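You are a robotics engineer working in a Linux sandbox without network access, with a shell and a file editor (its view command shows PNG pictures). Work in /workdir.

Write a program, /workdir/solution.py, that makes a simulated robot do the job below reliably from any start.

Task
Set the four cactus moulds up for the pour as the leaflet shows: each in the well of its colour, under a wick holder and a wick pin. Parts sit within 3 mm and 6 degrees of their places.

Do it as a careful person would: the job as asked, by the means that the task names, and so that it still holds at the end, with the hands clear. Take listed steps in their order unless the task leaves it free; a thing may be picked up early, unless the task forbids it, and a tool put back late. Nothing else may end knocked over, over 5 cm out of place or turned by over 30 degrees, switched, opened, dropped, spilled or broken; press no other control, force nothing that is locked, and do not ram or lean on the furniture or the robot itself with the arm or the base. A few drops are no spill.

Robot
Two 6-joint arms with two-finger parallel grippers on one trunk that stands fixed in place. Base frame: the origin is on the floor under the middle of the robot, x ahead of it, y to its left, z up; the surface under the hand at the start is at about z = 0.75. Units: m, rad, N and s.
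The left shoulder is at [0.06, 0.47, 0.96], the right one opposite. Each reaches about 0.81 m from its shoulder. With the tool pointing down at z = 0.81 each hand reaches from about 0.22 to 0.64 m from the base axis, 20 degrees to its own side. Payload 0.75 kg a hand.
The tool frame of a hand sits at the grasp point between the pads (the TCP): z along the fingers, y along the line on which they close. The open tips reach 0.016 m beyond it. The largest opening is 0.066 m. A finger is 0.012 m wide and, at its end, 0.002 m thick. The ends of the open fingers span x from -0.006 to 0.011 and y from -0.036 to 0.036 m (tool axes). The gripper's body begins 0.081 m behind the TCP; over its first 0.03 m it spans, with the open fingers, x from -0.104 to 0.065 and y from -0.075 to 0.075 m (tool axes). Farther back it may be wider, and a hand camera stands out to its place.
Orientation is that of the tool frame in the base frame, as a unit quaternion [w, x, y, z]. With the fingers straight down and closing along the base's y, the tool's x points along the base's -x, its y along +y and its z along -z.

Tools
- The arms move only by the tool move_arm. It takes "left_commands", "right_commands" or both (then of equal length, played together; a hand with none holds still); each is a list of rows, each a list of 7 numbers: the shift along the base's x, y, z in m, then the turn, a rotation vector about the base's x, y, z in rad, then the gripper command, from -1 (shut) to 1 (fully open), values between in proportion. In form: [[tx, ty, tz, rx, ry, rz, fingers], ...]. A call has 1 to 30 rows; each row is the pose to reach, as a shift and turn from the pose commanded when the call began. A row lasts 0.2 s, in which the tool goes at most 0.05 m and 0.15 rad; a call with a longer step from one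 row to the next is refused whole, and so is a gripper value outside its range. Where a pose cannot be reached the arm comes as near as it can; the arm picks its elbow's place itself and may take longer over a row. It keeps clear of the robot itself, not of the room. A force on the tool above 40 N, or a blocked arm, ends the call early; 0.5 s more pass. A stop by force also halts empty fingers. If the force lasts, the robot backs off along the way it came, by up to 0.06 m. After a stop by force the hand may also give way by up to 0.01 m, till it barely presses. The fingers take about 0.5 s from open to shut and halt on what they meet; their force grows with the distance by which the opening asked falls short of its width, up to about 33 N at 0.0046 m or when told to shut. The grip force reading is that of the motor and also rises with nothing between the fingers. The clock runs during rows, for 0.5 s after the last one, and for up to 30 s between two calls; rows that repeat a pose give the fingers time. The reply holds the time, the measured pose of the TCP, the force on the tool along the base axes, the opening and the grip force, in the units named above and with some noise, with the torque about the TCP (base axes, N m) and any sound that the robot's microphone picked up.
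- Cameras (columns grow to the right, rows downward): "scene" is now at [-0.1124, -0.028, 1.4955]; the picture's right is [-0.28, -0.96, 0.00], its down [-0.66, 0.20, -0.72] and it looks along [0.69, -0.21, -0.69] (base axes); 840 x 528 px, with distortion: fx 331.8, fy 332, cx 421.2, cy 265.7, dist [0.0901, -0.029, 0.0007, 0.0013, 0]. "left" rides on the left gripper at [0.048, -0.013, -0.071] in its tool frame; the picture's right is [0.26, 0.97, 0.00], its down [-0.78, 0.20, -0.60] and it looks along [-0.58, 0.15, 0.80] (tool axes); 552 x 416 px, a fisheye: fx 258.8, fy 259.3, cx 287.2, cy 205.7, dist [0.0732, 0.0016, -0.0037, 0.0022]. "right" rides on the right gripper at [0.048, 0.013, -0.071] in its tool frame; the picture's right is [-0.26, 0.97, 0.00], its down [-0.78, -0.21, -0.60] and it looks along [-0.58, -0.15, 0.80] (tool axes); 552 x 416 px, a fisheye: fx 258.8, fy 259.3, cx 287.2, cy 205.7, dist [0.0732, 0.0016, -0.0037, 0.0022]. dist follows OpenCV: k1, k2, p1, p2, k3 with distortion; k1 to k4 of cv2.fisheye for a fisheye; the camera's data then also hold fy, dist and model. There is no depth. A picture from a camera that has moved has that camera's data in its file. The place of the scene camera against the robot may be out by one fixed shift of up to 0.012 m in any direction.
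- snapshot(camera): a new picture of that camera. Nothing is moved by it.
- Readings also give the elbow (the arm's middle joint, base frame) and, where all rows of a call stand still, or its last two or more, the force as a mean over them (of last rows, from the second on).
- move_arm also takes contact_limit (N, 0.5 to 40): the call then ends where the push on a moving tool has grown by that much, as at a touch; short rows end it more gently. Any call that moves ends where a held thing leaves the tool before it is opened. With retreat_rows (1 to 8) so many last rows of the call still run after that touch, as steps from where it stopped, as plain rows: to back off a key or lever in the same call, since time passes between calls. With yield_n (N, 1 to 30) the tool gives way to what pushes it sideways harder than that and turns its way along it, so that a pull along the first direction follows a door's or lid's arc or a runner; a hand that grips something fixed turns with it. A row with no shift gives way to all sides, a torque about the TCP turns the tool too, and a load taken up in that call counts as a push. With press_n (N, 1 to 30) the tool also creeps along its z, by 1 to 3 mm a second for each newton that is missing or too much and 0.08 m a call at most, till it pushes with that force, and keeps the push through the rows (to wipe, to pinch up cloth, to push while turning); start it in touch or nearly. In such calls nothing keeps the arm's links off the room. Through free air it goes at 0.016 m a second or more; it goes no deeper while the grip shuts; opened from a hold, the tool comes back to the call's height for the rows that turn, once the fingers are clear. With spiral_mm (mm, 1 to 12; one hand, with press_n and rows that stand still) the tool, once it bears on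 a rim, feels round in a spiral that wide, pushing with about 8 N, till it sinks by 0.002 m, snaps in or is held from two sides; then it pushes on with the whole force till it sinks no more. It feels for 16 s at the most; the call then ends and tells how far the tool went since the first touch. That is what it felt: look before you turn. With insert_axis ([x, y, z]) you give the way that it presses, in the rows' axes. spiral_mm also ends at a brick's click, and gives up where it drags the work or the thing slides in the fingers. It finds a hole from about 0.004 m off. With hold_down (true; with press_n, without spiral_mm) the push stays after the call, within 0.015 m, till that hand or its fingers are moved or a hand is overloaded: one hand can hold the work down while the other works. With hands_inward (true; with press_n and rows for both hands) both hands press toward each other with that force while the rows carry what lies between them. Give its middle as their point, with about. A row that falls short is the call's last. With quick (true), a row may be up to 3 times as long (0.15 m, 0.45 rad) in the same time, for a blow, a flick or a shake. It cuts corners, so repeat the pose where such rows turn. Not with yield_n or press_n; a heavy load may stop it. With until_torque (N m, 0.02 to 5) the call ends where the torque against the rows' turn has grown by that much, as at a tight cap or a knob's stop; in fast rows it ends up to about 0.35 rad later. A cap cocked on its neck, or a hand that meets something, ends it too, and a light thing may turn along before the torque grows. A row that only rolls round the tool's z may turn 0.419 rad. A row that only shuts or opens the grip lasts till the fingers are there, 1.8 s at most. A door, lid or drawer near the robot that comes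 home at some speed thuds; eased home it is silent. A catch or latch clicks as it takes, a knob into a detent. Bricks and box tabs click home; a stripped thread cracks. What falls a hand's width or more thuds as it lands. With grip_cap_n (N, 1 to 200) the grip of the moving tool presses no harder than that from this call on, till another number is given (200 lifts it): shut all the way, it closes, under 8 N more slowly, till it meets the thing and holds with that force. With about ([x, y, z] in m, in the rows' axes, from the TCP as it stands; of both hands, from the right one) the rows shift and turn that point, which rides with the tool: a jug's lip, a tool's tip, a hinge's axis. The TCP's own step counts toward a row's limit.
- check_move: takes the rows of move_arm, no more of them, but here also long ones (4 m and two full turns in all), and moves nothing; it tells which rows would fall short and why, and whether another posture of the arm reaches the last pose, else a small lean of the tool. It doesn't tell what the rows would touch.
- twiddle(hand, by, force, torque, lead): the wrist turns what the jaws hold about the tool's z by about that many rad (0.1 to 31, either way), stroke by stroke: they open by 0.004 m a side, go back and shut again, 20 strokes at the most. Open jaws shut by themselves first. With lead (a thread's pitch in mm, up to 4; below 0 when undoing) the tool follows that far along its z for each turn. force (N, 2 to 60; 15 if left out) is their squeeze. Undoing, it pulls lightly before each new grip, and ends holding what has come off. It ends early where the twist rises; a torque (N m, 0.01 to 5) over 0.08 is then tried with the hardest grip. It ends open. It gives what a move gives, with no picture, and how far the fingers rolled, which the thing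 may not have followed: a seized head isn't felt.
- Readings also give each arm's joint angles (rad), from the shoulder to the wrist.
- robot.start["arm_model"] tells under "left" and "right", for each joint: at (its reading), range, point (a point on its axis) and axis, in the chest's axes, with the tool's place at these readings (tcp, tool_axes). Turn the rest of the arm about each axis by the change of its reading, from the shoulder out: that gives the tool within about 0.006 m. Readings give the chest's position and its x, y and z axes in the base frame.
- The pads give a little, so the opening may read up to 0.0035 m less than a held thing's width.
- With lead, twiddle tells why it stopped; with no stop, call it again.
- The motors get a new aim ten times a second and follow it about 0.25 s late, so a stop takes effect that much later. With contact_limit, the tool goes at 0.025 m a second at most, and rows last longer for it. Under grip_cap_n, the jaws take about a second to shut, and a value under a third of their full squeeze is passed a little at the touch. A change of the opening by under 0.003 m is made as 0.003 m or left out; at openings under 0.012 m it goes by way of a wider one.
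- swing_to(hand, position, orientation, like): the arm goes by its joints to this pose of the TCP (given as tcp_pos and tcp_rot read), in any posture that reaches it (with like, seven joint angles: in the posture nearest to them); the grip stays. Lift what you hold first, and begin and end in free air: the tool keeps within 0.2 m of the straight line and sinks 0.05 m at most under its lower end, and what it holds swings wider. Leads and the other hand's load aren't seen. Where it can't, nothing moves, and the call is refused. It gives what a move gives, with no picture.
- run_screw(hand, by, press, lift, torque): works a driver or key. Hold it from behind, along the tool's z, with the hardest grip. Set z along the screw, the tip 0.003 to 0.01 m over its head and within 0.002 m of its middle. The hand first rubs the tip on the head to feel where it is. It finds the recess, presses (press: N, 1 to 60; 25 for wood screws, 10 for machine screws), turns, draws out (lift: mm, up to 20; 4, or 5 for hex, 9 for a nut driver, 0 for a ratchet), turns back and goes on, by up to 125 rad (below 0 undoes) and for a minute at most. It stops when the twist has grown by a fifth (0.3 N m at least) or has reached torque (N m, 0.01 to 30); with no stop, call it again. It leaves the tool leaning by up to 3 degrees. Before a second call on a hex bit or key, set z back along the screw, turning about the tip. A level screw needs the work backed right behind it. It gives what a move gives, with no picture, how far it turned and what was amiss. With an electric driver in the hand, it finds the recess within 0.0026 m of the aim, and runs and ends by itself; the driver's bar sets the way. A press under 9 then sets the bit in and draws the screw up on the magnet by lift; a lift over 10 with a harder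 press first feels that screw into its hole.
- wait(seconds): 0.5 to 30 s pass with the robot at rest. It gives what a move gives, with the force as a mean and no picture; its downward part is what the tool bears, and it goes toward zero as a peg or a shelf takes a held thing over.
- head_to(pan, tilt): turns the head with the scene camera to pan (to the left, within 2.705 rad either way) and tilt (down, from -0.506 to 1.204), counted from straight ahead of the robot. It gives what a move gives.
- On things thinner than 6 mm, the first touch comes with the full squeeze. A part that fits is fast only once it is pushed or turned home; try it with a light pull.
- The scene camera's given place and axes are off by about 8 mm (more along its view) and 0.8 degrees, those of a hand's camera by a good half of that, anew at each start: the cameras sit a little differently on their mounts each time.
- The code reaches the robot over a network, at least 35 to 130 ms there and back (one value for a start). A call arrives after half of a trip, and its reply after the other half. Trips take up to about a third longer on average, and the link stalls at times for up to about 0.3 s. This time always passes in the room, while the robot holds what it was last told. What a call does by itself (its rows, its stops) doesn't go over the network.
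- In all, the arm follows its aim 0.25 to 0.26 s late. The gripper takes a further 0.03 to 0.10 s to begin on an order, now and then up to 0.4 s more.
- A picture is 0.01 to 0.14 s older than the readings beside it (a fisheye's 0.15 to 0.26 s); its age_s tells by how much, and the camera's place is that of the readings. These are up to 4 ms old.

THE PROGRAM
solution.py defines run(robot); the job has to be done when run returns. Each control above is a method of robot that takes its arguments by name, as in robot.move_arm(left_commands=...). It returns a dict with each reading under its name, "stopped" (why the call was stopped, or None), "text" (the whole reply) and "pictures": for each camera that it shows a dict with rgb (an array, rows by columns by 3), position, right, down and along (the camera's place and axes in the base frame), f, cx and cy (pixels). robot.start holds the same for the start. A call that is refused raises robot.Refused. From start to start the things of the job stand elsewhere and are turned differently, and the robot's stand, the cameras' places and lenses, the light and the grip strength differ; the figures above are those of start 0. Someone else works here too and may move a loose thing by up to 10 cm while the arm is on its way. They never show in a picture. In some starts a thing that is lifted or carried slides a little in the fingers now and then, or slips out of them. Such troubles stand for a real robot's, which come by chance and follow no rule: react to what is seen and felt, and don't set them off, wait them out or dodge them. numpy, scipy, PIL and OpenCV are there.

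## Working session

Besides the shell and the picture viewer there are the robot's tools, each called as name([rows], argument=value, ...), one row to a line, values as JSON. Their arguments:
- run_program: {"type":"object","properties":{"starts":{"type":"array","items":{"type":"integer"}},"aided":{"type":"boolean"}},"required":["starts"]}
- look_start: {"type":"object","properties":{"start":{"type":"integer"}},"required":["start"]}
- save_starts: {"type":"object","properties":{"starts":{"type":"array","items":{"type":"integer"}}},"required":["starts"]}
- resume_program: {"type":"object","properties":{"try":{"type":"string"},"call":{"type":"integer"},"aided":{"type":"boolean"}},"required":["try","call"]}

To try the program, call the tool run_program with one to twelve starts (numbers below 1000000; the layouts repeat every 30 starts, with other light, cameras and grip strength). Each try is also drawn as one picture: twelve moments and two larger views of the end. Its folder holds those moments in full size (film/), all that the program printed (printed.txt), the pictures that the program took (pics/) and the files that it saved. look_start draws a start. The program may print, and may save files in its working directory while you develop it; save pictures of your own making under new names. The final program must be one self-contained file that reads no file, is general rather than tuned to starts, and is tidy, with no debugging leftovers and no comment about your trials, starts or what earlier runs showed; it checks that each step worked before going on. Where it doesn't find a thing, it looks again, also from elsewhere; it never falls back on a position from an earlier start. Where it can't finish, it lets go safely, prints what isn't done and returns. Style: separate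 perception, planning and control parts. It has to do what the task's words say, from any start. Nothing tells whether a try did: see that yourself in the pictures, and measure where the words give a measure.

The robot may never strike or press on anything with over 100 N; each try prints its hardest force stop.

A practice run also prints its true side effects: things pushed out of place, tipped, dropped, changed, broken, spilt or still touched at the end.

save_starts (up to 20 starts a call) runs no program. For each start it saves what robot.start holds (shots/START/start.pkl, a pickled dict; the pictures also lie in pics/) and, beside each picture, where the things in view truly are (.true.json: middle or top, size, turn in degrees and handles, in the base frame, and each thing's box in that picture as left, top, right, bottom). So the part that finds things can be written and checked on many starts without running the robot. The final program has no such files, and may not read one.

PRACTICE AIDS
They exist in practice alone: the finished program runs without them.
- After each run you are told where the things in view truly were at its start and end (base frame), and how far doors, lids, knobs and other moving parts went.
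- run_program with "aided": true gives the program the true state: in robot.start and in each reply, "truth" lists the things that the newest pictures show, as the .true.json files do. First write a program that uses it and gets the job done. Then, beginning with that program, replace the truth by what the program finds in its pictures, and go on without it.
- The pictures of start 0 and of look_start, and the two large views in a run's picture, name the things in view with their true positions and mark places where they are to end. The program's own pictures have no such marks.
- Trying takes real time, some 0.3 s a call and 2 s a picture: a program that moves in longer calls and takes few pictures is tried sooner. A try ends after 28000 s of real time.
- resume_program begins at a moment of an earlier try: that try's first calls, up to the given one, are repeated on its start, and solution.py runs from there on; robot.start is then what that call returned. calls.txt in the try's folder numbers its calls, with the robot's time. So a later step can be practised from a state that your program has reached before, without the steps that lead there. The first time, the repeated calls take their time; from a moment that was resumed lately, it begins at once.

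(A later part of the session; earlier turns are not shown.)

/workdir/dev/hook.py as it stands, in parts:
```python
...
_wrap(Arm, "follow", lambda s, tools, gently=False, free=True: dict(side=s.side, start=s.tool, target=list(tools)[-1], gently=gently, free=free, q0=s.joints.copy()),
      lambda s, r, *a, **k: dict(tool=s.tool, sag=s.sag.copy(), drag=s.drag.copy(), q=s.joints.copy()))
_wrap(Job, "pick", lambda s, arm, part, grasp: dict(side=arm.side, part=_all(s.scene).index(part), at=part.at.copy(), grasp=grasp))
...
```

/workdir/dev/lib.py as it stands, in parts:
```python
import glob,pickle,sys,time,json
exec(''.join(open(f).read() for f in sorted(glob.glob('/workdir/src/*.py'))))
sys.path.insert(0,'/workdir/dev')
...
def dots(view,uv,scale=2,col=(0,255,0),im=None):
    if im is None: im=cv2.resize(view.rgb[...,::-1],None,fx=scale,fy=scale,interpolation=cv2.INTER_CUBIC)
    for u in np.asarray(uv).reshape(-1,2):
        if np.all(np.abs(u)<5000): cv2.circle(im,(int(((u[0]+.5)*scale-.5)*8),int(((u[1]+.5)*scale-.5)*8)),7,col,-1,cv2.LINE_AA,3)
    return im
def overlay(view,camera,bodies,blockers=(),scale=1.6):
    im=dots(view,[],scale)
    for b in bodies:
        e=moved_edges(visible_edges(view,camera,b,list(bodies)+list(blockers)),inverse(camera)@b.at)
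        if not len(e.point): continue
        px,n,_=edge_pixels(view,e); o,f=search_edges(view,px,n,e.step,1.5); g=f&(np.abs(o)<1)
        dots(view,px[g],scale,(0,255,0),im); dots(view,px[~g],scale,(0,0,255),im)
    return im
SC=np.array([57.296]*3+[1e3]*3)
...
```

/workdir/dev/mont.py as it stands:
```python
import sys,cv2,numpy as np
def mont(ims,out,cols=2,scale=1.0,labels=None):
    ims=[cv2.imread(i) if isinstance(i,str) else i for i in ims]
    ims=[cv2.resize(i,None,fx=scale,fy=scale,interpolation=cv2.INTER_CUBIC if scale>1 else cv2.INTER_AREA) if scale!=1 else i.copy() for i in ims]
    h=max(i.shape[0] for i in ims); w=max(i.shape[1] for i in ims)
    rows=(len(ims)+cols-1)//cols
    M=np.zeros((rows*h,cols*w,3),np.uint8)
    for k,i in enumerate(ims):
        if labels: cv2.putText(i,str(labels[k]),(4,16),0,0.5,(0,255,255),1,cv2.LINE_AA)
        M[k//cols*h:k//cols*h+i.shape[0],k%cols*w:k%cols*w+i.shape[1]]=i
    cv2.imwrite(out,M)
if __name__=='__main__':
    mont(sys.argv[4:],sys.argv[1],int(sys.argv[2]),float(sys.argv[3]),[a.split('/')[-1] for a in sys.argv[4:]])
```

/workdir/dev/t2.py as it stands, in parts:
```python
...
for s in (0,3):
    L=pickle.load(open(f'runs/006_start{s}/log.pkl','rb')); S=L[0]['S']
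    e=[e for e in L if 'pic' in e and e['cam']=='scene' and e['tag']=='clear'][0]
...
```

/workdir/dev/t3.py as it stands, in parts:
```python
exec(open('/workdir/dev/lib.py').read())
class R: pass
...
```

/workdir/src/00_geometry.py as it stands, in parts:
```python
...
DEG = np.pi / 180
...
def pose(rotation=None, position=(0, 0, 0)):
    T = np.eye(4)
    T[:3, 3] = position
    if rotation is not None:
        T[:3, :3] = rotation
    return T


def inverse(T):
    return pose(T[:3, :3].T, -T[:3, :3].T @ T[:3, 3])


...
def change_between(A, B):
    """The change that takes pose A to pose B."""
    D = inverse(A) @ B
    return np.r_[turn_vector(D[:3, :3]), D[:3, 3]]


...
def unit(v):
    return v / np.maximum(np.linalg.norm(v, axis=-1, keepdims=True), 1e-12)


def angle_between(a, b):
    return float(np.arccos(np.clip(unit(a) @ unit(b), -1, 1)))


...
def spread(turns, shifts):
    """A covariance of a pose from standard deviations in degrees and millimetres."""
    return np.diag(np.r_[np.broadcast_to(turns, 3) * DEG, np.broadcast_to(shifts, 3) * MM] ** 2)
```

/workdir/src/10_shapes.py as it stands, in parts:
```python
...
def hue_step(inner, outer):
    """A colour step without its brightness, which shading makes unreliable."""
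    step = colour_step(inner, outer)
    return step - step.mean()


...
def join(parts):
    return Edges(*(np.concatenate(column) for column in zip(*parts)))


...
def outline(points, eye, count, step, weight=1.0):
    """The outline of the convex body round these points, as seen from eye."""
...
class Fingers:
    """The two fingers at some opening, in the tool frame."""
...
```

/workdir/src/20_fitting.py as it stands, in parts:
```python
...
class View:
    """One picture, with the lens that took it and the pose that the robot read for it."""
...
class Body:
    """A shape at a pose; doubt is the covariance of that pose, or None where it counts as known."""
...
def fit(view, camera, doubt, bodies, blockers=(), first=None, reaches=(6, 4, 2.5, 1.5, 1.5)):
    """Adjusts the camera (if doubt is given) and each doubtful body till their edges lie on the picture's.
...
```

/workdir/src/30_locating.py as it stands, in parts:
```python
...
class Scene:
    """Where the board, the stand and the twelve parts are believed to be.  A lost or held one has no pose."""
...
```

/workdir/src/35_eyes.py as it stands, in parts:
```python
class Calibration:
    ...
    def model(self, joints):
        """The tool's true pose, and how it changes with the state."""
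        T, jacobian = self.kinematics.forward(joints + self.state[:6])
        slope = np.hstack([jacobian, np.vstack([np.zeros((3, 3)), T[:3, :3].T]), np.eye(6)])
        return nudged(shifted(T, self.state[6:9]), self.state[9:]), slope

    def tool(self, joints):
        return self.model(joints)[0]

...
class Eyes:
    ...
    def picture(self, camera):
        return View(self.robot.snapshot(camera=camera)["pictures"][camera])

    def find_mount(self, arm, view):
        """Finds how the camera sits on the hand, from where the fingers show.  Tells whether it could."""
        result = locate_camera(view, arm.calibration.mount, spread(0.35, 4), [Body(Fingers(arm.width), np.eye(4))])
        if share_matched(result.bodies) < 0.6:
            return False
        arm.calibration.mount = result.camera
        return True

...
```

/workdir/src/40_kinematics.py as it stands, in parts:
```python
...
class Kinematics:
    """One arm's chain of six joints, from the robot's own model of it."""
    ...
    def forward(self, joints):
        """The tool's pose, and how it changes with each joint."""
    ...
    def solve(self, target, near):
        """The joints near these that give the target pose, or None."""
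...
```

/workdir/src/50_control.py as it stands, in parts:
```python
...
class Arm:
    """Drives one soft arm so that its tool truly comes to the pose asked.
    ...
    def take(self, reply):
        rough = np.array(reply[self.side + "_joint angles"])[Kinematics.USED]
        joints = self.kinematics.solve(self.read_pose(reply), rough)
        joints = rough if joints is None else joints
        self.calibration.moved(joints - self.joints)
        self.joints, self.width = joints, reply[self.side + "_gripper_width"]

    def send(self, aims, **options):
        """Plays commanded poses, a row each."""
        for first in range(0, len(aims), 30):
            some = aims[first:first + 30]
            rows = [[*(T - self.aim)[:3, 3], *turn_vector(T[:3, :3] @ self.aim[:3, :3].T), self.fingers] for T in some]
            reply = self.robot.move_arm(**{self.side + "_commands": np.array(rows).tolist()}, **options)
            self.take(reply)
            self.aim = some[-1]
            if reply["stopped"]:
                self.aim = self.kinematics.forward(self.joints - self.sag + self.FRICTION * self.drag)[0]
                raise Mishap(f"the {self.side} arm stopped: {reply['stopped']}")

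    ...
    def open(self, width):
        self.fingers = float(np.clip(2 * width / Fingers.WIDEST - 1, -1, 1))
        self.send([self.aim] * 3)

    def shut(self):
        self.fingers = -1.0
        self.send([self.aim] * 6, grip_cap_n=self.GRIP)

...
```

run_program(starts=[3], aided=true)

```text
start 3: the program ran to its end; ended at 129 s after 75 calls; force stops 0; side effects: mould purple is still touched; picture: runs/011_start3/film.png
truly, at the start (base frame, m): pink cactus mould middle [0.415, 0.185, 0.779], turned -90.0 degrees; three-hole wick holder middle [0.415, -0.33, 0.773], turned -90.0 degrees; wick pin middle [0.285, -0.29, 0.792], turned -90.0 degrees; blue cactus mould middle [0.315, 0.185, 0.779], turned -90.0 degrees; three-hole wick holder middle [0.415, -0.37, 0.773], turned -90.0 degrees; wick pin middle [0.285, -0.34, 0.792], turned -90.0 degrees; yellow cactus mould middle [0.415, 0.097, 0.779], turned -90.0 degrees; three-hole wick holder middle [0.415, -0.41, 0.773], turned -90.0 degrees; wick pin middle [0.285, -0.39, 0.792], turned -90.0 degrees; purple cactus mould middle [0.315, 0.097, 0.779], turned -90.0 degrees; three-hole wick holder middle [0.415, -0.45, 0.773], turned -90.0 degrees; wick pin middle [0.285, -0.44, 0.792], turned -90.0 degrees; mould stand middle [0.415, -0.12, 0.789], turned -90.0 degrees; cactus mould board middle [0.355, -0.12, 0.778], turned -90.0 degrees; seven-cup succulent mould middle [0.561, -0.163, 0.836], turned -80.0 degrees; kitchen scale tare button middle [0.539, -0.03, 0.769], slid to -0.0 (shut 0.0, open 0.002)
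truly, at the end (base frame, m): pink cactus mould middle [0.415, 0.185, 0.779], turned -90.0 degrees; three-hole wick holder middle [0.415, -0.33, 0.773], turned -90.0 degrees; wick pin middle [0.285, -0.29, 0.792], turned -90.0 degrees; blue cactus mould middle [0.315, 0.185, 0.779], turned -90.0 degrees; three-hole wick holder middle [0.415, -0.37, 0.773], turned -90.0 degrees; wick pin middle [0.285, -0.34, 0.792], turned -90.0 degrees; yellow cactus mould middle [0.415, 0.097, 0.779], turned -90.0 degrees; three-hole wick holder middle [0.415, -0.41, 0.773], turned -90.0 degrees; wick pin middle [0.285, -0.39, 0.792], turned -90.0 degrees; purple cactus mould middle [0.408, -0.24, 0.819], turned -158.0 degrees; three-hole wick holder middle [0.415, -0.45, 0.773], turned -90.0 degrees; wick pin middle [0.285, -0.44, 0.792], turned -90.0 degrees; cactus mould board middle [0.355, -0.12, 0.778], turned -90.0 degrees; mould stand middle [0.415, -0.12, 0.789], turned -90.0 degrees; seven-cup succulent mould middle [0.561, -0.163, 0.836], turned -80.0 degrees; pink heart mould middle [0.584, -0.341, 0.756], turned -87.0 degrees
truly, parts that move: kitchen scale tare button slides from 0 (shut) to 2 (open) mm: -0 at the start, -0 to -0 on the way, -0 at the end; tool case lid turns from 0 (shut) to 100 (open) degrees: -0 at the start, -0 to -0 on the way, -0 at the end
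Traceback (most recent call last):
  File "solution.py", line 1579, in run
    _run(_SPY)
    ~~~~^^^^^^
  File "solution.py", line 1485, in run
    Job(robot).work()
    ~~~~~~~~~~~~~~~^^
  File "solution.py", line 1480, in work
    self.advance(seat)
    ~~~~~~~~~~~~^^^^^^
  File "solution.py", line 1526, in g
    r = f(self, *a, **k)
  File "solution.py", line 1471, in advance
    self.place(leg.arm, lambda: self.seat_pose(seat), option, HANDLING[seat.kind].entry)
    ~~~~~~~~~~^^^^^^^^^^^^^^^^^^^^^^^^^^^^^^^^^^^^^^^^^^^^^^^^^^^^^^^^^^^^^^^^^^^^^^^^^^
  File "solution.py", line 1526, in g
    r = f(self, *a, **k)
  File "solution.py", line 1450, in place
    raise Mishap("a part doesn't go in")
<run_path>.Mishap: a part doesn't go in

calls 75 cpu 14 mishaps [(75, "a part doesn't go in")]
```

```bash
cd /workdir; cat > dev/an.py <<'E'
import os
exec(open('/workdir/dev/lib.py').read())
NAMES=['board','stand','Mpu','Mye','Mbl','Mpi','H0','H1','H2','H3','P0','P1','P2','P3']
def rundir(a): return sorted(glob.glob(f'/workdir/runs/{a}*'))[0]
def load(a):
    d=rundir(a); L=pickle.load(open(d+'/log.pkl','rb')); return d,L
def shapes():
    s=Scene(); return [b.shape for b in [s.board,s.stand]+s.parts]
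SH=shapes()
def calls(L): return {e['n']:e for e in L if e['ev']=='call'}
def viewof(d,C,n):
    while C[n]['name']!='snapshot': n-=1
    c=C[n]; f=glob.glob(f"{d}/pics/{n:03d}_{c['kw']['camera']}.png")[0]
    return View(dict(c['reply']['pic'],rgb=cv2.imread(f)[...,::-1]))
def drawlook(d,C,e,scale=1.5):
    v=viewof(d,C,e['n']); cam=e['camera'] if e.get('camera') is not None else e['prior'][0]
    B=[Body(s,b[0]) for s,b in zip(SH,e['bodies']) if b[0] is not None]; tool=cam@inverse(e['mount'])
    if e['load']: B.append(Body(SH[e['held']],tool@e['load'][0]))
    return overlay(v,cam,B,[Body(Fingers(e['width']),tool)],scale)
def f1(v): return '['+' '.join('%.1f'%x for x in np.ravel(v))+']'
def show(a,n0=0,n1=1e9):
    d,L=load(a); C=calls(L); goal=None
    for e in L:
        n=e.get('n0',e.get('n',0))
        if e['ev']=='place': goal=e['goal']
        if not n0<=n<=n1: continue
        ev=e['ev']
        if ev=='follow':
            if 'tool' not in e: print(n,'follow',e.get('error')); continue
            r=C[e['n']]['reply']; h=e['side']
            print(e['n'],' mv',h[0],'g' if e['gently'] else ' ','F' if e['free'] else ' ',f1((e['target']-e['start'])[:3,3]*1e3),'err',f1((e['tool']-e['target'])[:3,3]*1e3),'%.1f°'%(np.linalg.norm(change_between(e['tool'],e['target'])[:3])/DEG),'w %.1f'%(r[h+'_gripper_width']*1e3),'F',f1(r[h+'_force']))
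        elif ev=='look':
            if e.get('camera') is None: print(e['n'],'LOOK FAILED'); continue
            t0=e['prior'][0]@inverse(e['mount']); s=' '.join('%s:%d'%(k if k=='load' else NAMES[k],100*v) for k,v in e['shares'].items() if k in(0,1,'load') or v<0.6)
            x=''
            if e['load']:
                T=e['tool']@e['load'][0]; x='dload '+f1(change_between(e['load0'][0],e['load'][0])*SC)
                if goal is not None: x+=' togoal '+f1((T-goal)[:3,3]*1e3)+' tilt %.1f'%(angle_between(T[:3,2],goal[:3,2])/DEG)
            print(e['n'],'look',f1((e['tool']-t0)[:3,3]*1e3),'%.1f°'%(np.linalg.norm(change_between(e['tool'],t0)[:3])/DEG),s,x)
        elif ev=='call':
            if e['name'] not in('move_arm','snapshot') or e['reply'].get('stopped'): print(n,e['name'],e['reply'].get('stopped'))
            elif 'grip_cap_n' in e['kw']: h='left' if 'left_commands' in e['kw'] else 'right'; print(n,'shut w %.1f f %.1f'%(e['reply'][h+'_gripper_width']*1e3,e['reply'][h+'_gripper_force']))
        elif ev=='mishap': print(n,'MISHAP',e['text'])
        elif ev=='advance': print('=====',e['seat']); goal=None
        elif ev=='pick': print('--- pick',NAMES[e['part']],e['side'],f1(e['at'][:3,3]*1e3),'lean %d'%(np.arccos(-(e['at']@e['grasp'])[2,2])/DEG))
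        elif ev=='place': print('--- place',f1(goal[:3,3]*1e3))
        elif ev=='find' and n>6: print(n,'find',NAMES[e['part']],e.get('found'),e.get('found') and f1(e['at'][0][:3,3]*1e3)+f1(e['at'][0][:3,2]*10))
        elif ev=='find_mount': print(n,'mount',e['ok'],f1(e['mount'][:3,3]*1e3))
def pics(a,ns,cols=2,scale=1.5,out='v/a.png',raw=False):
    d,L=load(a); C=calls(L); ims=[]
    for n in ns:
        e=[e for e in L if e['ev']=='look' and e['n']==n]
        ims.append(drawlook(d,C,e[0],scale) if e and not raw else dots(viewof(d,C,n),[],scale))
    mont(ims,'/workdir/'+out,cols,1,ns)
if __name__=='__main__':
    a=sys.argv
    if a[1]=='show': show(a[2],*map(int,a[3:]))
    if a[1] in('pics','raw'): pics(a[2],list(map(int,a[5:])),int(a[3]),float(a[4]),raw=a[1]=='raw')
E
python3 dev/an.py show 011 0 50
```

```text
1 swing_to None
2 swing_to None
3 head_to None
5  mv r   F [39.5 198.4 -106.2] err [0.4 0.0 0.3] 0.2° w 66.0 F [-2.8 -1.8 -0.6]
6 mount True [48.3 14.8 -68.0]
6 look [1.8 -16.2 0.3] 1.2° board:100 stand:82 
7  mv r   F [-42.4 -183.2 109.6] err [-2.0 -0.2 4.7] 1.2° w 66.0 F [0.8 0.2 -1.6]
8  mv r   F [2.0 0.2 -4.7] err [0.6 -0.1 -2.2] 0.7° w 66.0 F [-2.2 0.3 -1.7]
9 swing_to None
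10  mv l   F [57.6 -466.3 -106.1] err [-0.7 -0.3 -1.3] 0.4° w 66.0 F [-1.7 3.3 0.1]
11 mount True [48.7 -14.8 -73.0]
11 look [7.8 -11.0 2.3] 2.7° board:82 stand:57 H0:52 H1:36 H2:48 H3:40 
===== ('Mould', 'purple')
12  mv l   F [-64.9 478.4 109.5] err [-1.0 1.5 1.4] 0.7° w 66.0 F [-1.4 -0.6 -0.3]
13 swing_to None
--- pick Mpu right [320.5 82.9 759.1] lean 15
15  mv r   F [22.9 614.8 -180.6] err [-1.1 -2.1 -8.3] 0.6° w 66.0 F [-3.3 -5.5 0.1]
16  mv r   F [1.1 2.1 4.7] err [0.7 2.2 3.3] 0.4° w 66.0 F [1.3 0.9 0.3]
18 look [2.0 -1.9 -0.5] 0.5° board:88 stand:94 
19  mv r   F [-3.0 -0.5 -30.0] err [-1.2 -0.2 -4.0] 0.6° w 66.0 F [-0.1 -0.5 0.6]
20 look [-0.1 -0.1 -0.1] 0.1° board:74 stand:87 Mye:52 Mpi:52 
21  mv r g F [1.2 0.2 -12.8] err [-0.4 -0.5 -3.6] 0.5° w 66.0 F [1.0 1.7 1.7]
22 look [-0.1 -0.1 -0.1] 0.1° board:66 stand:88 Mye:42 
23  mv r   F [0.5 0.5 11.6] err [-0.8 -1.9 -3.3] 0.7° w 66.0 F [1.2 3.9 -2.2]
24  mv r g F [0.8 1.9 -4.7] err [0.5 0.4 3.0] 0.5° w 66.0 F [-0.6 -2.3 0.2]
25 look [0.1 0.3 -0.0] 0.0° board:69 stand:89 Mye:47 
26  mv r   F [-0.6 -0.7 5.0] err [1.2 -0.2 -3.2] 0.4° w 66.0 F [-0.2 -0.4 -2.4]
27  mv r g F [-1.2 0.2 -4.8] err [-0.4 1.2 3.8] 0.4° w 66.0 F [-0.8 -1.8 1.0]
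28 look [0.1 -0.1 0.1] 0.1° board:65 stand:89 Mye:45 
29  mv r   F [0.3 -1.0 4.1] err [-0.9 -1.2 -2.8] 0.6° w 66.0 F [-0.4 -0.2 -1.8]
30 shut w 46.2 f 13.6
31  mv r g   [0.0 0.0 26.4] err [0.2 0.6 -0.3] 0.2° w 46.2 F [0.1 -0.2 -1.7]
32 look [-0.0 -0.3 0.3] 0.1° board:87 stand:85 load:54 dload [2.3 -0.2 0.5 1.6 3.5 -1.2]
--- place [417.5 -255.4 767.0]
33  mv r   F [0.0 0.0 52.5] err [-0.0 -0.3 -1.7] 0.2° w 46.2 F [1.2 0.7 -3.0]
34  mv r   F [94.5 -336.9 1.7] err [2.0 1.8 7.7] 1.1° w 45.6 F [2.1 1.3 -1.7]
35  mv r   F [-2.0 -1.8 -41.5] err [-0.9 -1.5 -1.0] 0.2° w 45.6 F [0.7 0.6 1.0]
36 look [0.5 0.4 -0.4] 0.4° board:93 stand:93 load:53 dload [1.2 -0.0 -3.8 1.4 3.0 -2.1] togoal [3.1 -1.5 33.0] tilt 1.4
37  mv r g F [-1.8 1.4 -9.4] err [-1.2 0.2 -1.0] 0.1° w 45.2 F [-1.2 0.1 0.3]
38 look [0.0 0.2 0.3] 0.1° board:96 stand:88 load:55 dload [-0.3 0.6 -1.3 -0.2 0.4 -0.1] togoal [-0.8 0.7 22.5] tilt 0.7
39  mv r g F [0.3 -0.4 -5.7] err [1.2 -0.1 -0.4] 0.1° w 45.2 F [0.3 -0.8 0.9]
40 look [0.1 -0.1 0.0] 0.1° board:100 stand:86 load:59 dload [-0.1 -0.1 -0.3 0.0 -0.1 0.0] togoal [1.3 -0.2 16.5] tilt 0.2
41  mv r g   [-1.3 0.2 13.9] err [-0.1 0.1 2.4] 0.2° w 45.2 F [-0.1 0.9 -2.5]
42 look [-0.4 0.2 0.1] 0.0° board:98 stand:89 load:58 dload [-0.0 -0.1 -0.1 0.0 -0.1 0.0] togoal [-0.5 0.6 32.9] tilt 0.1
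43  mv r g F [0.7 -0.3 -9.5] err [1.1 -0.3 0.4] 0.2° w 45.2 F [-0.8 -0.2 0.7]
44 look [0.1 0.2 -0.2] 0.1° board:94 stand:89 load:59 dload [-0.0 -0.1 -0.1 0.1 -0.0 -0.0] togoal [1.6 0.1 23.6] tilt 0.3
45  mv r g F [-1.2 0.0 -6.7] err [0.4 0.9 0.6] 0.3° w 45.2 F [1.0 1.0 1.1]
46 look [0.1 -0.3 0.2] 0.1° board:98 stand:87 load:62 dload [-0.0 -0.1 -0.0 0.0 -0.0 0.0] togoal [0.5 0.6 17.6] tilt 0.3
47  mv r g   [-0.5 -0.4 -15.3] err [3.2 0.1 4.4] 0.7° w 45.2 F [1.2 0.4 5.5]
48  mv r g   [-3.2 -0.1 23.6] err [-1.0 0.8 2.4] 0.5° w 45.2 F [1.0 0.6 -3.2]
49 look [-0.1 -0.0 -0.0] 0.1° board:98 stand:86 load:54 dload [-6.1 2.2 -0.7 -1.1 -3.2 0.0] togoal [-4.2 1.3 32.8] tilt 6.2
50  mv r g F [-0.9 -1.0 -10.0] err [-0.4 0.6 3.4] 0.4° w 45.2 F [3.2 2.2 -0.6]
51 look [0.0 0.4 0.1] 0.1° board:95 stand:93 load:59 dload [-0.6 0.1 -0.2 -0.0 -0.3 -0.1] togoal [-0.5 1.6 26.8] tilt 0.6
```

```bash
cd /workdir; python3 dev/an.py pics 011 2 1.5 28 32 46 49
```

```text
Traceback (most recent call last):
  File "/workdir/dev/an.py", line 58, in <module>
    if a[1] in('pics','raw'): pics(a[2],list(map(int,a[5:])),int(a[3]),float(a[4]),raw=a[1]=='raw')
                              ~~~~^^^^^^^^^^^^^^^^^^^^^^^^^^^^^^^^^^^^^^^^^^^^^^^^^^^^^^^^^^^^^^^^^
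  File "/workdir/dev/an.py", line 53, in pics
    ims.append(drawlook(d,C,e[0],scale) if e and not raw else dots(viewof(d,C,n),[],scale))
               ~~~~~~~~^^^^^^^^^^^^^^^^
  File "/workdir/dev/an.py", line 16, in drawlook
    v=viewof(d,C,e['n']); cam=e['camera'] if e.get('camera') is not None else e['prior'][0]
  File "/workdir/dev/an.py", line 13, in viewof
    c=C[n]; f=glob.glob(f"{d}/pics/{n:03d}_{c['kw']['camera']}.png")[0]
              ~~~~~~~~~~~~~~~~~~~~~~~~~~~~~~~~~~~~~~~~~~~~~~~~~~~~~~^^^
IndexError: list index out of range
```

View /workdir/v/a.png

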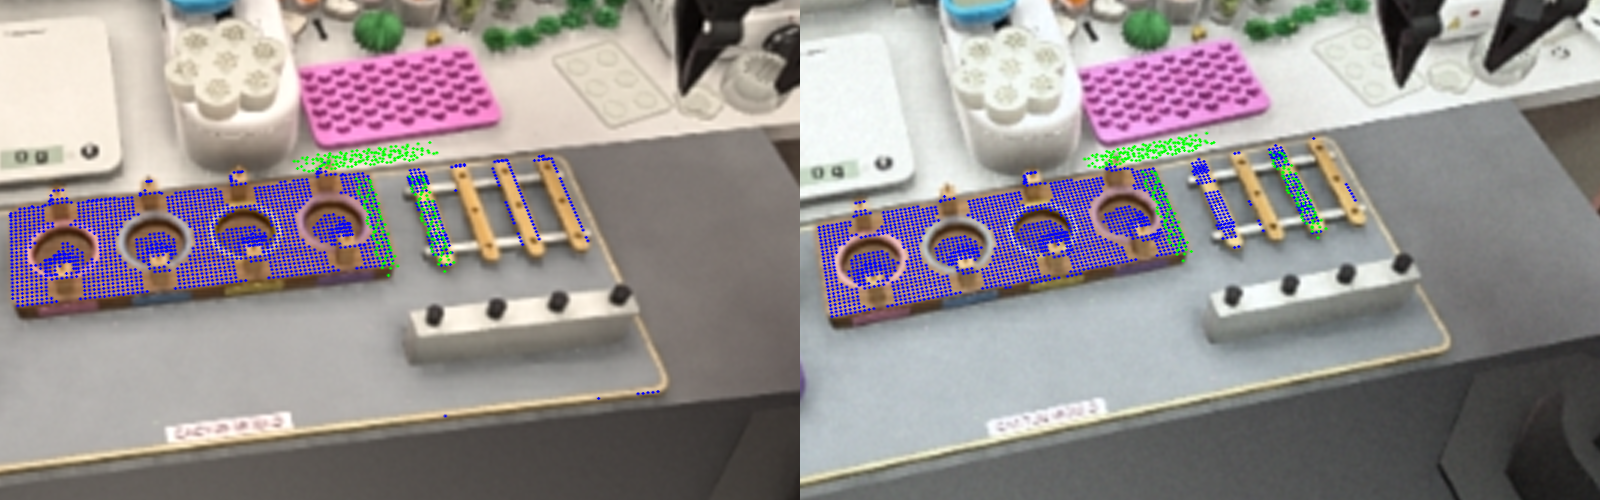

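```bash
cd /workdir; ls runs/011_start3/pics | grep png | head -20 | tr '\n' ' '; head -12 runs/011_start3/calls.txt | cut -c1-150
```

```text
000_left.png 000_right.png 000_scene.png 005_scene.png 008_right.png 015_left.png 024_right.png 027_right.png 029_right.png 033_right.png 036_right.png 041_right.png 046_right.png 048_right.png 051_right.png 053_right.png 055_right.png 058_right.png 062_right.png 064_right.png 1 1.8 s swing_to
2 4.0 s swing_to
3 5.2 s head_to
4 5.2 s snapshot
5 17.5 s move_arm
6 17.6 s snapshot
7 21.4 s move_arm
8 22.8 s move_arm
9 23.6 s swing_to
10 29.9 s move_arm
11 29.9 s snapshot
12 36.6 s move_arm
```

```bash
cd /workdir; python3 - <<'E'
s=open('dev/an.py').read()
s=s.replace('''c=C[n]; f=glob.glob(f"{d}/pics/{n:03d}_{c['kw']['camera']}.png")[0]''','''c=C[n]; F=sorted((f for f in glob.glob(d+'/pics/*.png') if '/000_' not in f),key=lambda f:int(f.split('/')[-1].split('_')[0])); ns=[k for k in sorted(C) if C[k]['name']=='snapshot']; f=F[ns.index(n)-len(ns)]''')
open('dev/an.py','w').write(s)
E
python3 dev/an.py pics 011 2 1.5 28 32 46 49
```

```text
(no output)
```

View /workdir/v/a.png

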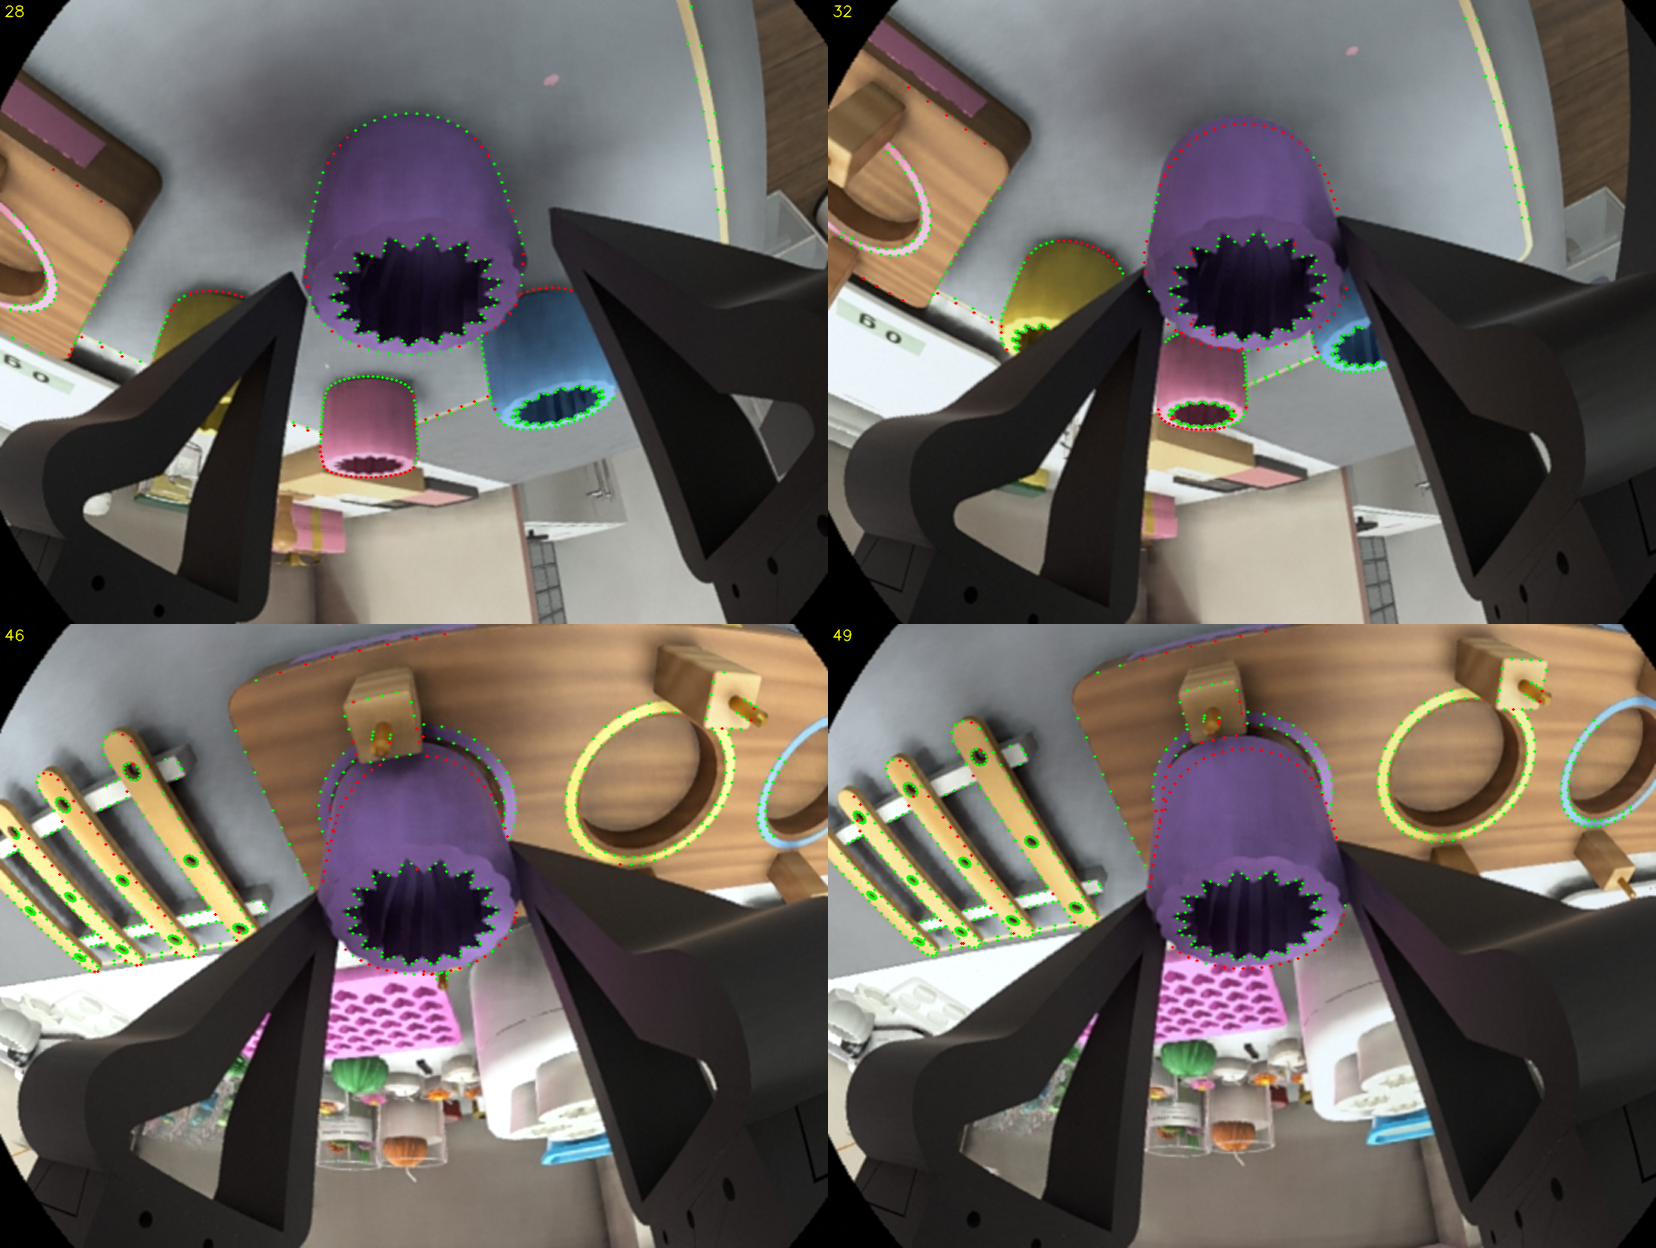

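```bash
cd /workdir; cat > dev/t4.py <<'E'
exec(open('/workdir/dev/an.py').read().split("if __name__")[0])
d,L=load('011'); C=calls(L)
class Sq:
    def __init__(s,base,A,mode): s.base,s.A,s.solids,s.mode=base,A,[],mode; s.points=base.points
    def warp(s,P):
        w=1 if s.mode==0 else (P[:,2:]/0.04)
        return P+(P@s.A.T-P)*w
    def edges(s,eye):
        body=outline(s.warp(s.points),eye,70,hue_step('purple','board'),.6)
        st=s.base.star; return join([body,st._replace(point=s.warp(st.point))])
ims=[]
L0=[e for e in L if e['ev']=='look' and e['n']==32][0]['load0'][0]
for n in (32,46):
    e=[e for e in L if e['ev']=='look' and e['n']==n][0]; v=viewof(d,C,n); M=e['mount']; at=L0
    R=at[:3,:3]; res=[]
    for mode in (0,1):
      for sy in (.86,.9,.92,.94,.96,1):
        for sx in (1,1.02,1.04,1.06,1.08,1.1):
            yy=R.T@Y; xx=unit(np.cross(yy,Z)); A=np.eye(3)+(sy-1)*np.outer(yy,yy)+(sx-1)*np.outer(xx,xx)
            b=Body(Sq(SH[2],A,mode),at,spread(2,2)); F=Body(Fingers(e['width']),inverse(M))
            r=fit(v,M,None,[b],[F]).bodies[0]; res.append((r.matched/r.sought,mode,sx,sy,change_between(at,r.at)*SC,b,r))
    res.sort(key=lambda x:-x[0])
    for x in res[:5]: print(n,x[:5])
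    ims.append(overlay(v,M,[Body(res[0][5].shape,res[0][6].at)],[Body(Fingers(e['width']),np.eye(4))],3)[200:850,500:1200])
mont(ims,'v/a.png',2)
print([ (k,[t for t in c['reply'].get('truth',[]) if 'purple' in t['name']]) for k,c in C.items() if k in (32,46)])
E
python3 dev/t4.py
```

```text
32 (0.7984496124031008, 0, 1.02, 0.94, array([-0.09,  0.03, -0.09,  0.55,  0.7 ,  0.1 ]))
32 (0.7906976744186046, 0, 1, 0.92, array([ 0.04, -0.04, -0.09, -0.06, -0.12,  1.04]))
32 (0.7596899224806202, 0, 1.04, 0.96, array([-0.31,  0.08, -0.11,  1.1 ,  1.32, -0.71]))
32 (0.7441860465116279, 0, 1.06, 0.96, array([-0.76,  0.09, -0.27,  1.46,  1.57, -1.25]))
32 (0.7398373983739838, 0, 1.1, 1, array([-0.99,  0.23, -0.27,  2.61,  3.15, -3.06]))
46 (0.7520661157024794, 0, 1.1, 1, array([-1.19,  1.49, -5.87,  2.05,  4.04, -3.3 ]))
46 (0.744, 0, 1.04, 0.96, array([-0.5 ,  1.2 , -5.8 ,  0.68,  2.22, -1.01]))
46 (0.7419354838709677, 1, 1.02, 0.96, array([ 0.28,  0.94, -5.69,  0.87,  2.73, -1.  ]))
46 (0.7401574803149606, 0, 1.02, 0.94, array([-0.5 ,  1.12, -5.83,  0.01,  1.2 ,  0.03]))
46 (0.7377049180327869, 0, 1.08, 1, array([-0.6 ,  1.43, -5.74,  1.9 ,  4.16, -3.01]))
[(32, [{'name': 'purple cactus mould', 'centre': [0.315, 0.097, 0.806], 'size': [0.051, 0.051, 0.04], 'yaw': -90.0, 'tilt': 0, 'foot_top_z': [0.786, 0.826]}]), (46, [{'name': 'purple cactus mould', 'centre': [0.41, -0.239, 0.808], 'size': [0.051, 0.051, 0.04], 'yaw': -158.0, 'tilt': 3, 'foot_top_z': [0.787, 0.83]}])]
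```

View /workdir/v/a.png

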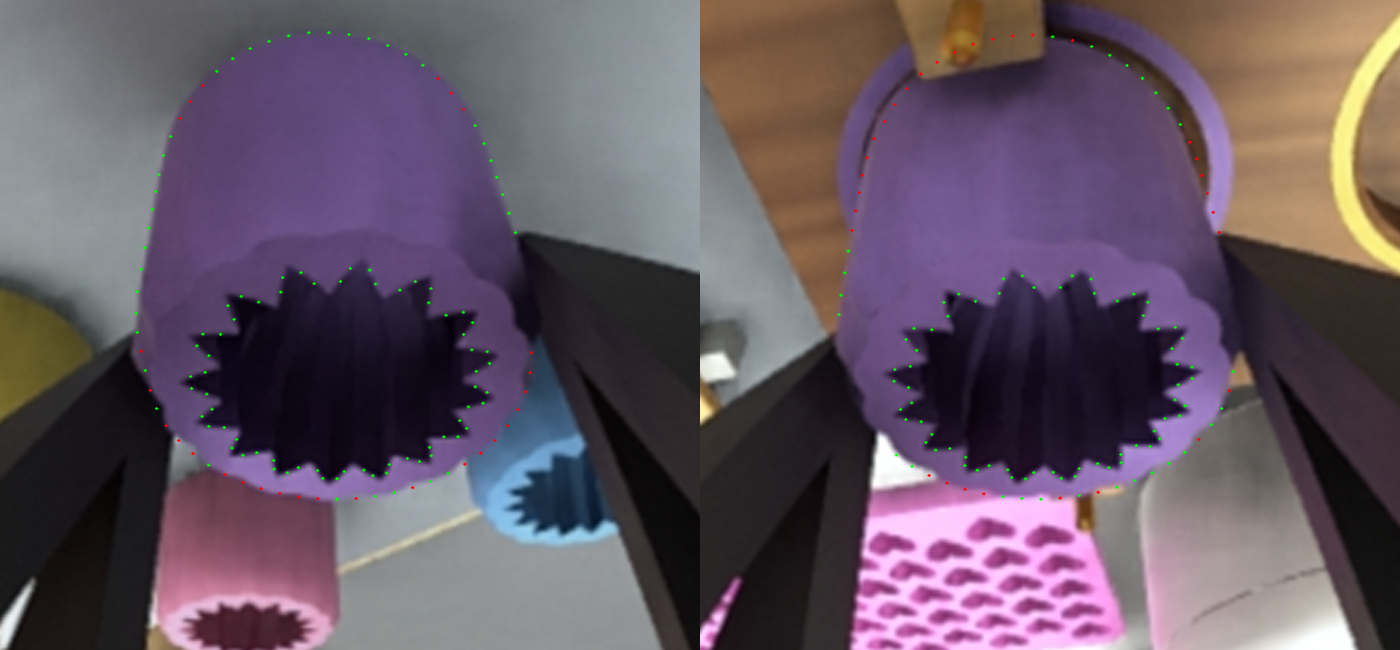

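```bash
cd /workdir; python3 - <<'E'
s=open('dev/hook.py').read()
s=s.replace("dict(tool=s.tool, sag=s.sag.copy(),","dict(tool=s.tool, aim=s.aim.copy(), sag=s.sag.copy(),")
open('dev/hook.py','w').write(s)
E
cat > dev/fr2.py <<'E'
exec(open('/workdir/dev/an.py').read().split("if __name__")[0])
def moves(a):
    d,L=load(a); model=L[0]['model']; K={h:Kinematics(model[h],pose(None,[0,0,.96])) for h in model}
    sag={h:Arm.SAG.copy() for h in model}; out=[]
    for e in L:
        if e['ev']=='follow' and 'tool' in e:
            h=e['side']; J=K[h].forward(e['q'])[1]
            err=np.linalg.solve(J,change_between(e['target'],e['tool']))
            off=err-(-sag[h]+Arm.FRICTION*e['drag'])*-1*0 
            off=err+sag[h]-Arm.FRICTION*e['drag']   # measured - commanded
            out.append(dict(n=e['n'],h=h,q=e['q'],dq=e['q']-e['q0'],drag=e['drag'],off=off,free=e['free'],g=e['gently'],err=err)); sag[h]=e['sag']
    return out
if __name__=='__main__':
  for m in moves(sys.argv[1]):
    if m['h']=='right': print(m['n'],'F' if m['free'] else ' ',f1(m['q'][:3]),' '.join('|%5.0f %4.1f %5.1f'%(m['dq'][j]*1e3,m['drag'][j],m['off'][j]*1e3) for j in range(6)))
E
python3 dev/fr2.py 011
```

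```text
5 F [0.5 -0.1 2.2] |  684  1.0  -4.1 |  251  1.0   5.6 |  138 -1.0  12.1 |   12  1.0  -0.6 | -548 -1.0   6.9 |  153 -0.6  -1.8
7 F [-0.2 -0.4 2.1] | -635 -1.0   2.7 | -314 -1.0  11.3 | -115 -1.0  16.0 |  -16 -1.0   0.7 |  529  1.0  -0.8 |  -97 -1.0   1.2
8 F [-0.1 -0.4 2.1] |    2 -1.0   2.3 |   32  1.0  -0.9 |   -2 -1.0  13.7 |   -1  0.2  -3.5 |    1  1.0   0.8 |   13 -0.4   7.4
15 F [1.1 0.9 0.9] | 1345  1.0  -4.7 | 1284  1.0   2.3 |-1180 -1.0  28.9 |   25  1.0   1.4 | -404  1.0 -11.3 |  170 -1.0   0.0
16 F [1.1 0.9 0.9] |    3  1.0  -2.9 |    2  0.3  13.0 |  -29 -1.0   8.2 |  -11 -0.8   1.0 |   13  1.0   0.6 |    6  0.8  -5.1
19 F [1.2 1.0 0.9] |   10  1.0  -1.6 |   48  1.0  11.8 |   19  1.0  -5.7 |  -14 -1.0   1.9 |  -47 -1.0   8.4 |   21  1.0   1.9
21 F [1.2 1.0 0.9] |   -2 -0.1   0.6 |   19  1.0  16.5 |   20  1.0  -7.3 |    4  0.3  -0.5 |  -45 -1.0   8.7 |  -17 -0.9  -1.1
23 F [1.2 1.0 0.9] |   -0  0.1  -0.6 |  -15 -1.0  48.7 |    1  1.0  -7.8 |   -0 -0.5   4.4 |   19  0.9  10.9 |    5  0.9  -8.4
24 F [1.2 1.0 0.9] |    0  0.3  -1.2 |   -3  0.7  12.4 |   15  1.0   2.3 |   -3 -0.8   3.6 |  -33 -1.0   5.6 |    7  0.9  -3.2
26 F [1.2 1.0 0.9] |    1  0.4  -1.0 |    1 -0.6  40.7 |   -9 -0.9  12.1 |   -8 -0.7  -4.6 |   15  1.0  -4.4 |   -0 -0.4   4.3
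27 F [1.2 1.0 0.9] |    0  0.2  -0.1 |    1  0.8  12.0 |    2  0.3   3.5 |   12  0.9  -3.5 |   -7 -0.9   4.8 |   -8 -0.8   0.6
29 F [1.2 1.0 0.9] |   -1  0.1  -0.9 |   -1 -0.7  39.7 |   -5 -0.8  10.9 |    1 -0.5   4.4 |   19  1.0   2.2 |    7  0.7  -3.1
31   [1.2 0.9 0.9] |    1  0.1   0.3 |  -32 -1.0  46.5 |  -27 -1.0   7.1 |   -4 -0.6  -0.0 |   58  1.0   2.6 |    2  0.8  -2.3
33 F [1.2 0.9 0.8] |   -1  0.1  -1.6 |  -46 -1.0  45.0 |  -83 -1.0  14.2 |    2 -0.6   5.7 |  131  1.0  -0.6 |   -2  0.9  -7.0
34 F [0.7 0.2 1.9] | -488 -1.0   3.0 | -664 -1.0  28.8 | 1111  1.0  -3.1 | -223 -1.0   3.8 | -367 -1.0   7.2 |  830  1.0  -6.9
35 F [0.7 0.3 1.9] |   -4 -1.0  -0.2 |   76  1.0   1.2 |   52  1.0   7.6 |  -18 -1.0   5.5 | -110 -1.0  -2.3 |   31  1.0  -6.6
37 F [0.7 0.3 1.9] |   -3 -1.0   3.3 |   23  1.0   3.0 |    3  0.9   8.3 |   30  1.0  -3.4 |  -15 -1.0  -0.6 |  -94 -1.0   6.8
39 F [0.7 0.3 2.0] |    0  0.0  -1.7 |   13  1.0   6.4 |    8  1.0   2.2 |  -18 -1.0   3.1 |  -26 -1.0   1.7 |   -7 -1.0   3.3
41   [0.7 0.3 1.9] |    1  0.3  -1.8 |  -40 -1.0  28.1 |   -4 -0.4  12.7 |   14  1.0  -0.9 |   36  1.0  -1.3 |  -19 -1.0   4.0
43 F [0.7 0.3 2.0] |   -4 -0.3  -2.2 |   21  1.0   5.1 |    5  0.8   3.8 |   -7 -0.7   0.3 |  -28 -1.0  -0.6 |   -0 -0.1  -1.7
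45 F [0.7 0.3 2.0] |    1 -0.4  -0.0 |   15  1.0   7.9 |   -0  1.0  -5.1 |    5  0.3   0.2 |   -9 -1.0  10.1 |   -1  0.4  -5.2
47   [0.7 0.4 2.0] |   -3 -0.5  -3.3 |   23  1.0  -0.8 |   13  1.0  -6.7 |  -18 -1.0  -1.8 |  -50 -1.0   8.0 |   22  1.0  -2.4
48   [0.7 0.3 2.0] |    6  0.5  -0.5 |  -63 -1.0  26.3 |  -10 -1.0  17.1 |   27  1.0  -0.8 |   73  1.0  -4.9 |  -29 -1.0   2.4
50 F [0.7 0.3 2.0] |   34  1.0  -3.6 |  -20 -1.0  26.5 |   88  1.0  -1.9 | -169 -1.0  11.6 | -135 -1.0   9.9 |  169  1.0 -12.8
52 F [0.7 0.3 2.1] |    2  1.0  -3.5 |   24  1.0   3.8 |   17  1.0   1.3 |  -39 -1.0   7.4 |  -40 -1.0   3.4 |   43  1.0  -2.8
54   [0.7 0.3 2.1] |   -5  1.0  -8.4 |   25  1.0  -4.3 |    2  1.0  -2.4 |  -35 -1.0   1.4 |  -37 -1.0   2.7 |   29  1.0  -5.4
55   [0.7 0.3 2.0] |    3  1.0  -5.7 |  -63 -1.0  29.0 |  -16 -1.0  13.4 |   67  1.0   7.7 |   78  1.0  -3.8 |  -75 -1.0  -8.3
57 F [0.7 0.2 2.2] |   51  1.0  -7.9 |  -14 -0.6  20.1 |  124  1.0   1.8 | -427 -1.0  17.7 | -154 -1.0  -3.1 |  441  1.0 -19.9
59 F [0.8 0.3 2.2] |    8  1.0  -3.6 |   26  1.0   4.0 |   12  1.0   3.5 |  -76 -1.0   7.7 |  -14 -1.0  -0.4 |   86  1.0  -4.6
61   [0.8 0.2 2.2] |    2  0.4   0.6 |  -46 -1.0  25.0 |  -10 -0.9  16.2 |   67  1.0   0.8 |   32  1.0  -3.7 |  -84 -1.0  -4.5
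63 F [0.8 0.2 2.2] |   -4 -0.8   2.3 |   24  1.0   2.2 |   -3 -0.9  11.8 |  -16 -0.9   0.7 |   -8 -1.0   6.6 |   26  1.0   2.3
65 F [0.7 0.3 2.2] |   -5 -1.0   1.1 |   17  1.0   1.4 |    7  0.8   2.6 |  -29 -1.0  -3.2 |  -25 -1.0   3.4 |   27  1.0   3.7
67   [0.7 0.3 2.2] |   -5 -0.1  -7.4 |   31  1.0  -8.9 |    2  1.0  -1.8 |  -80 -1.0  -1.7 |  -25 -1.0   5.0 |   89  1.0   0.7
68   [0.7 0.2 2.2] |    6  0.9  -4.1 |  -69 -1.0  27.1 |   -8 -1.0  16.7 |  148  1.0 -12.9 |   50  1.0 -10.3 | -157 -1.0  18.8
70 F [0.8 0.2 2.2] |   22  1.0  -4.9 |   21  1.0   5.3 |   53  1.0  -2.8 | -291 -1.0  26.1 |  -40 -1.0   3.6 |  298  1.0 -28.7
72 F [0.8 0.3 2.2] |    4  1.0  -1.4 |   17  1.0   5.7 |    8  1.0  -1.9 |  -88 -1.0   5.4 |  -13 -1.0   3.2 |   93  1.0  -8.0
74   [0.8 0.3 2.2] |   -6 -0.2  -3.0 |   30  1.0  -6.7 |    2  1.0  -6.0 | -108 -1.0  12.7 |  -14 -1.0   6.6 |  126  1.0  -5.6
75   [0.8 0.2 2.2] |    5  0.6   0.0 |  -76 -1.0  27.9 |   -3 -0.8  13.3 |  195  1.0  -8.7 |   33  1.0  -2.0 | -216 -1.0  14.5
```

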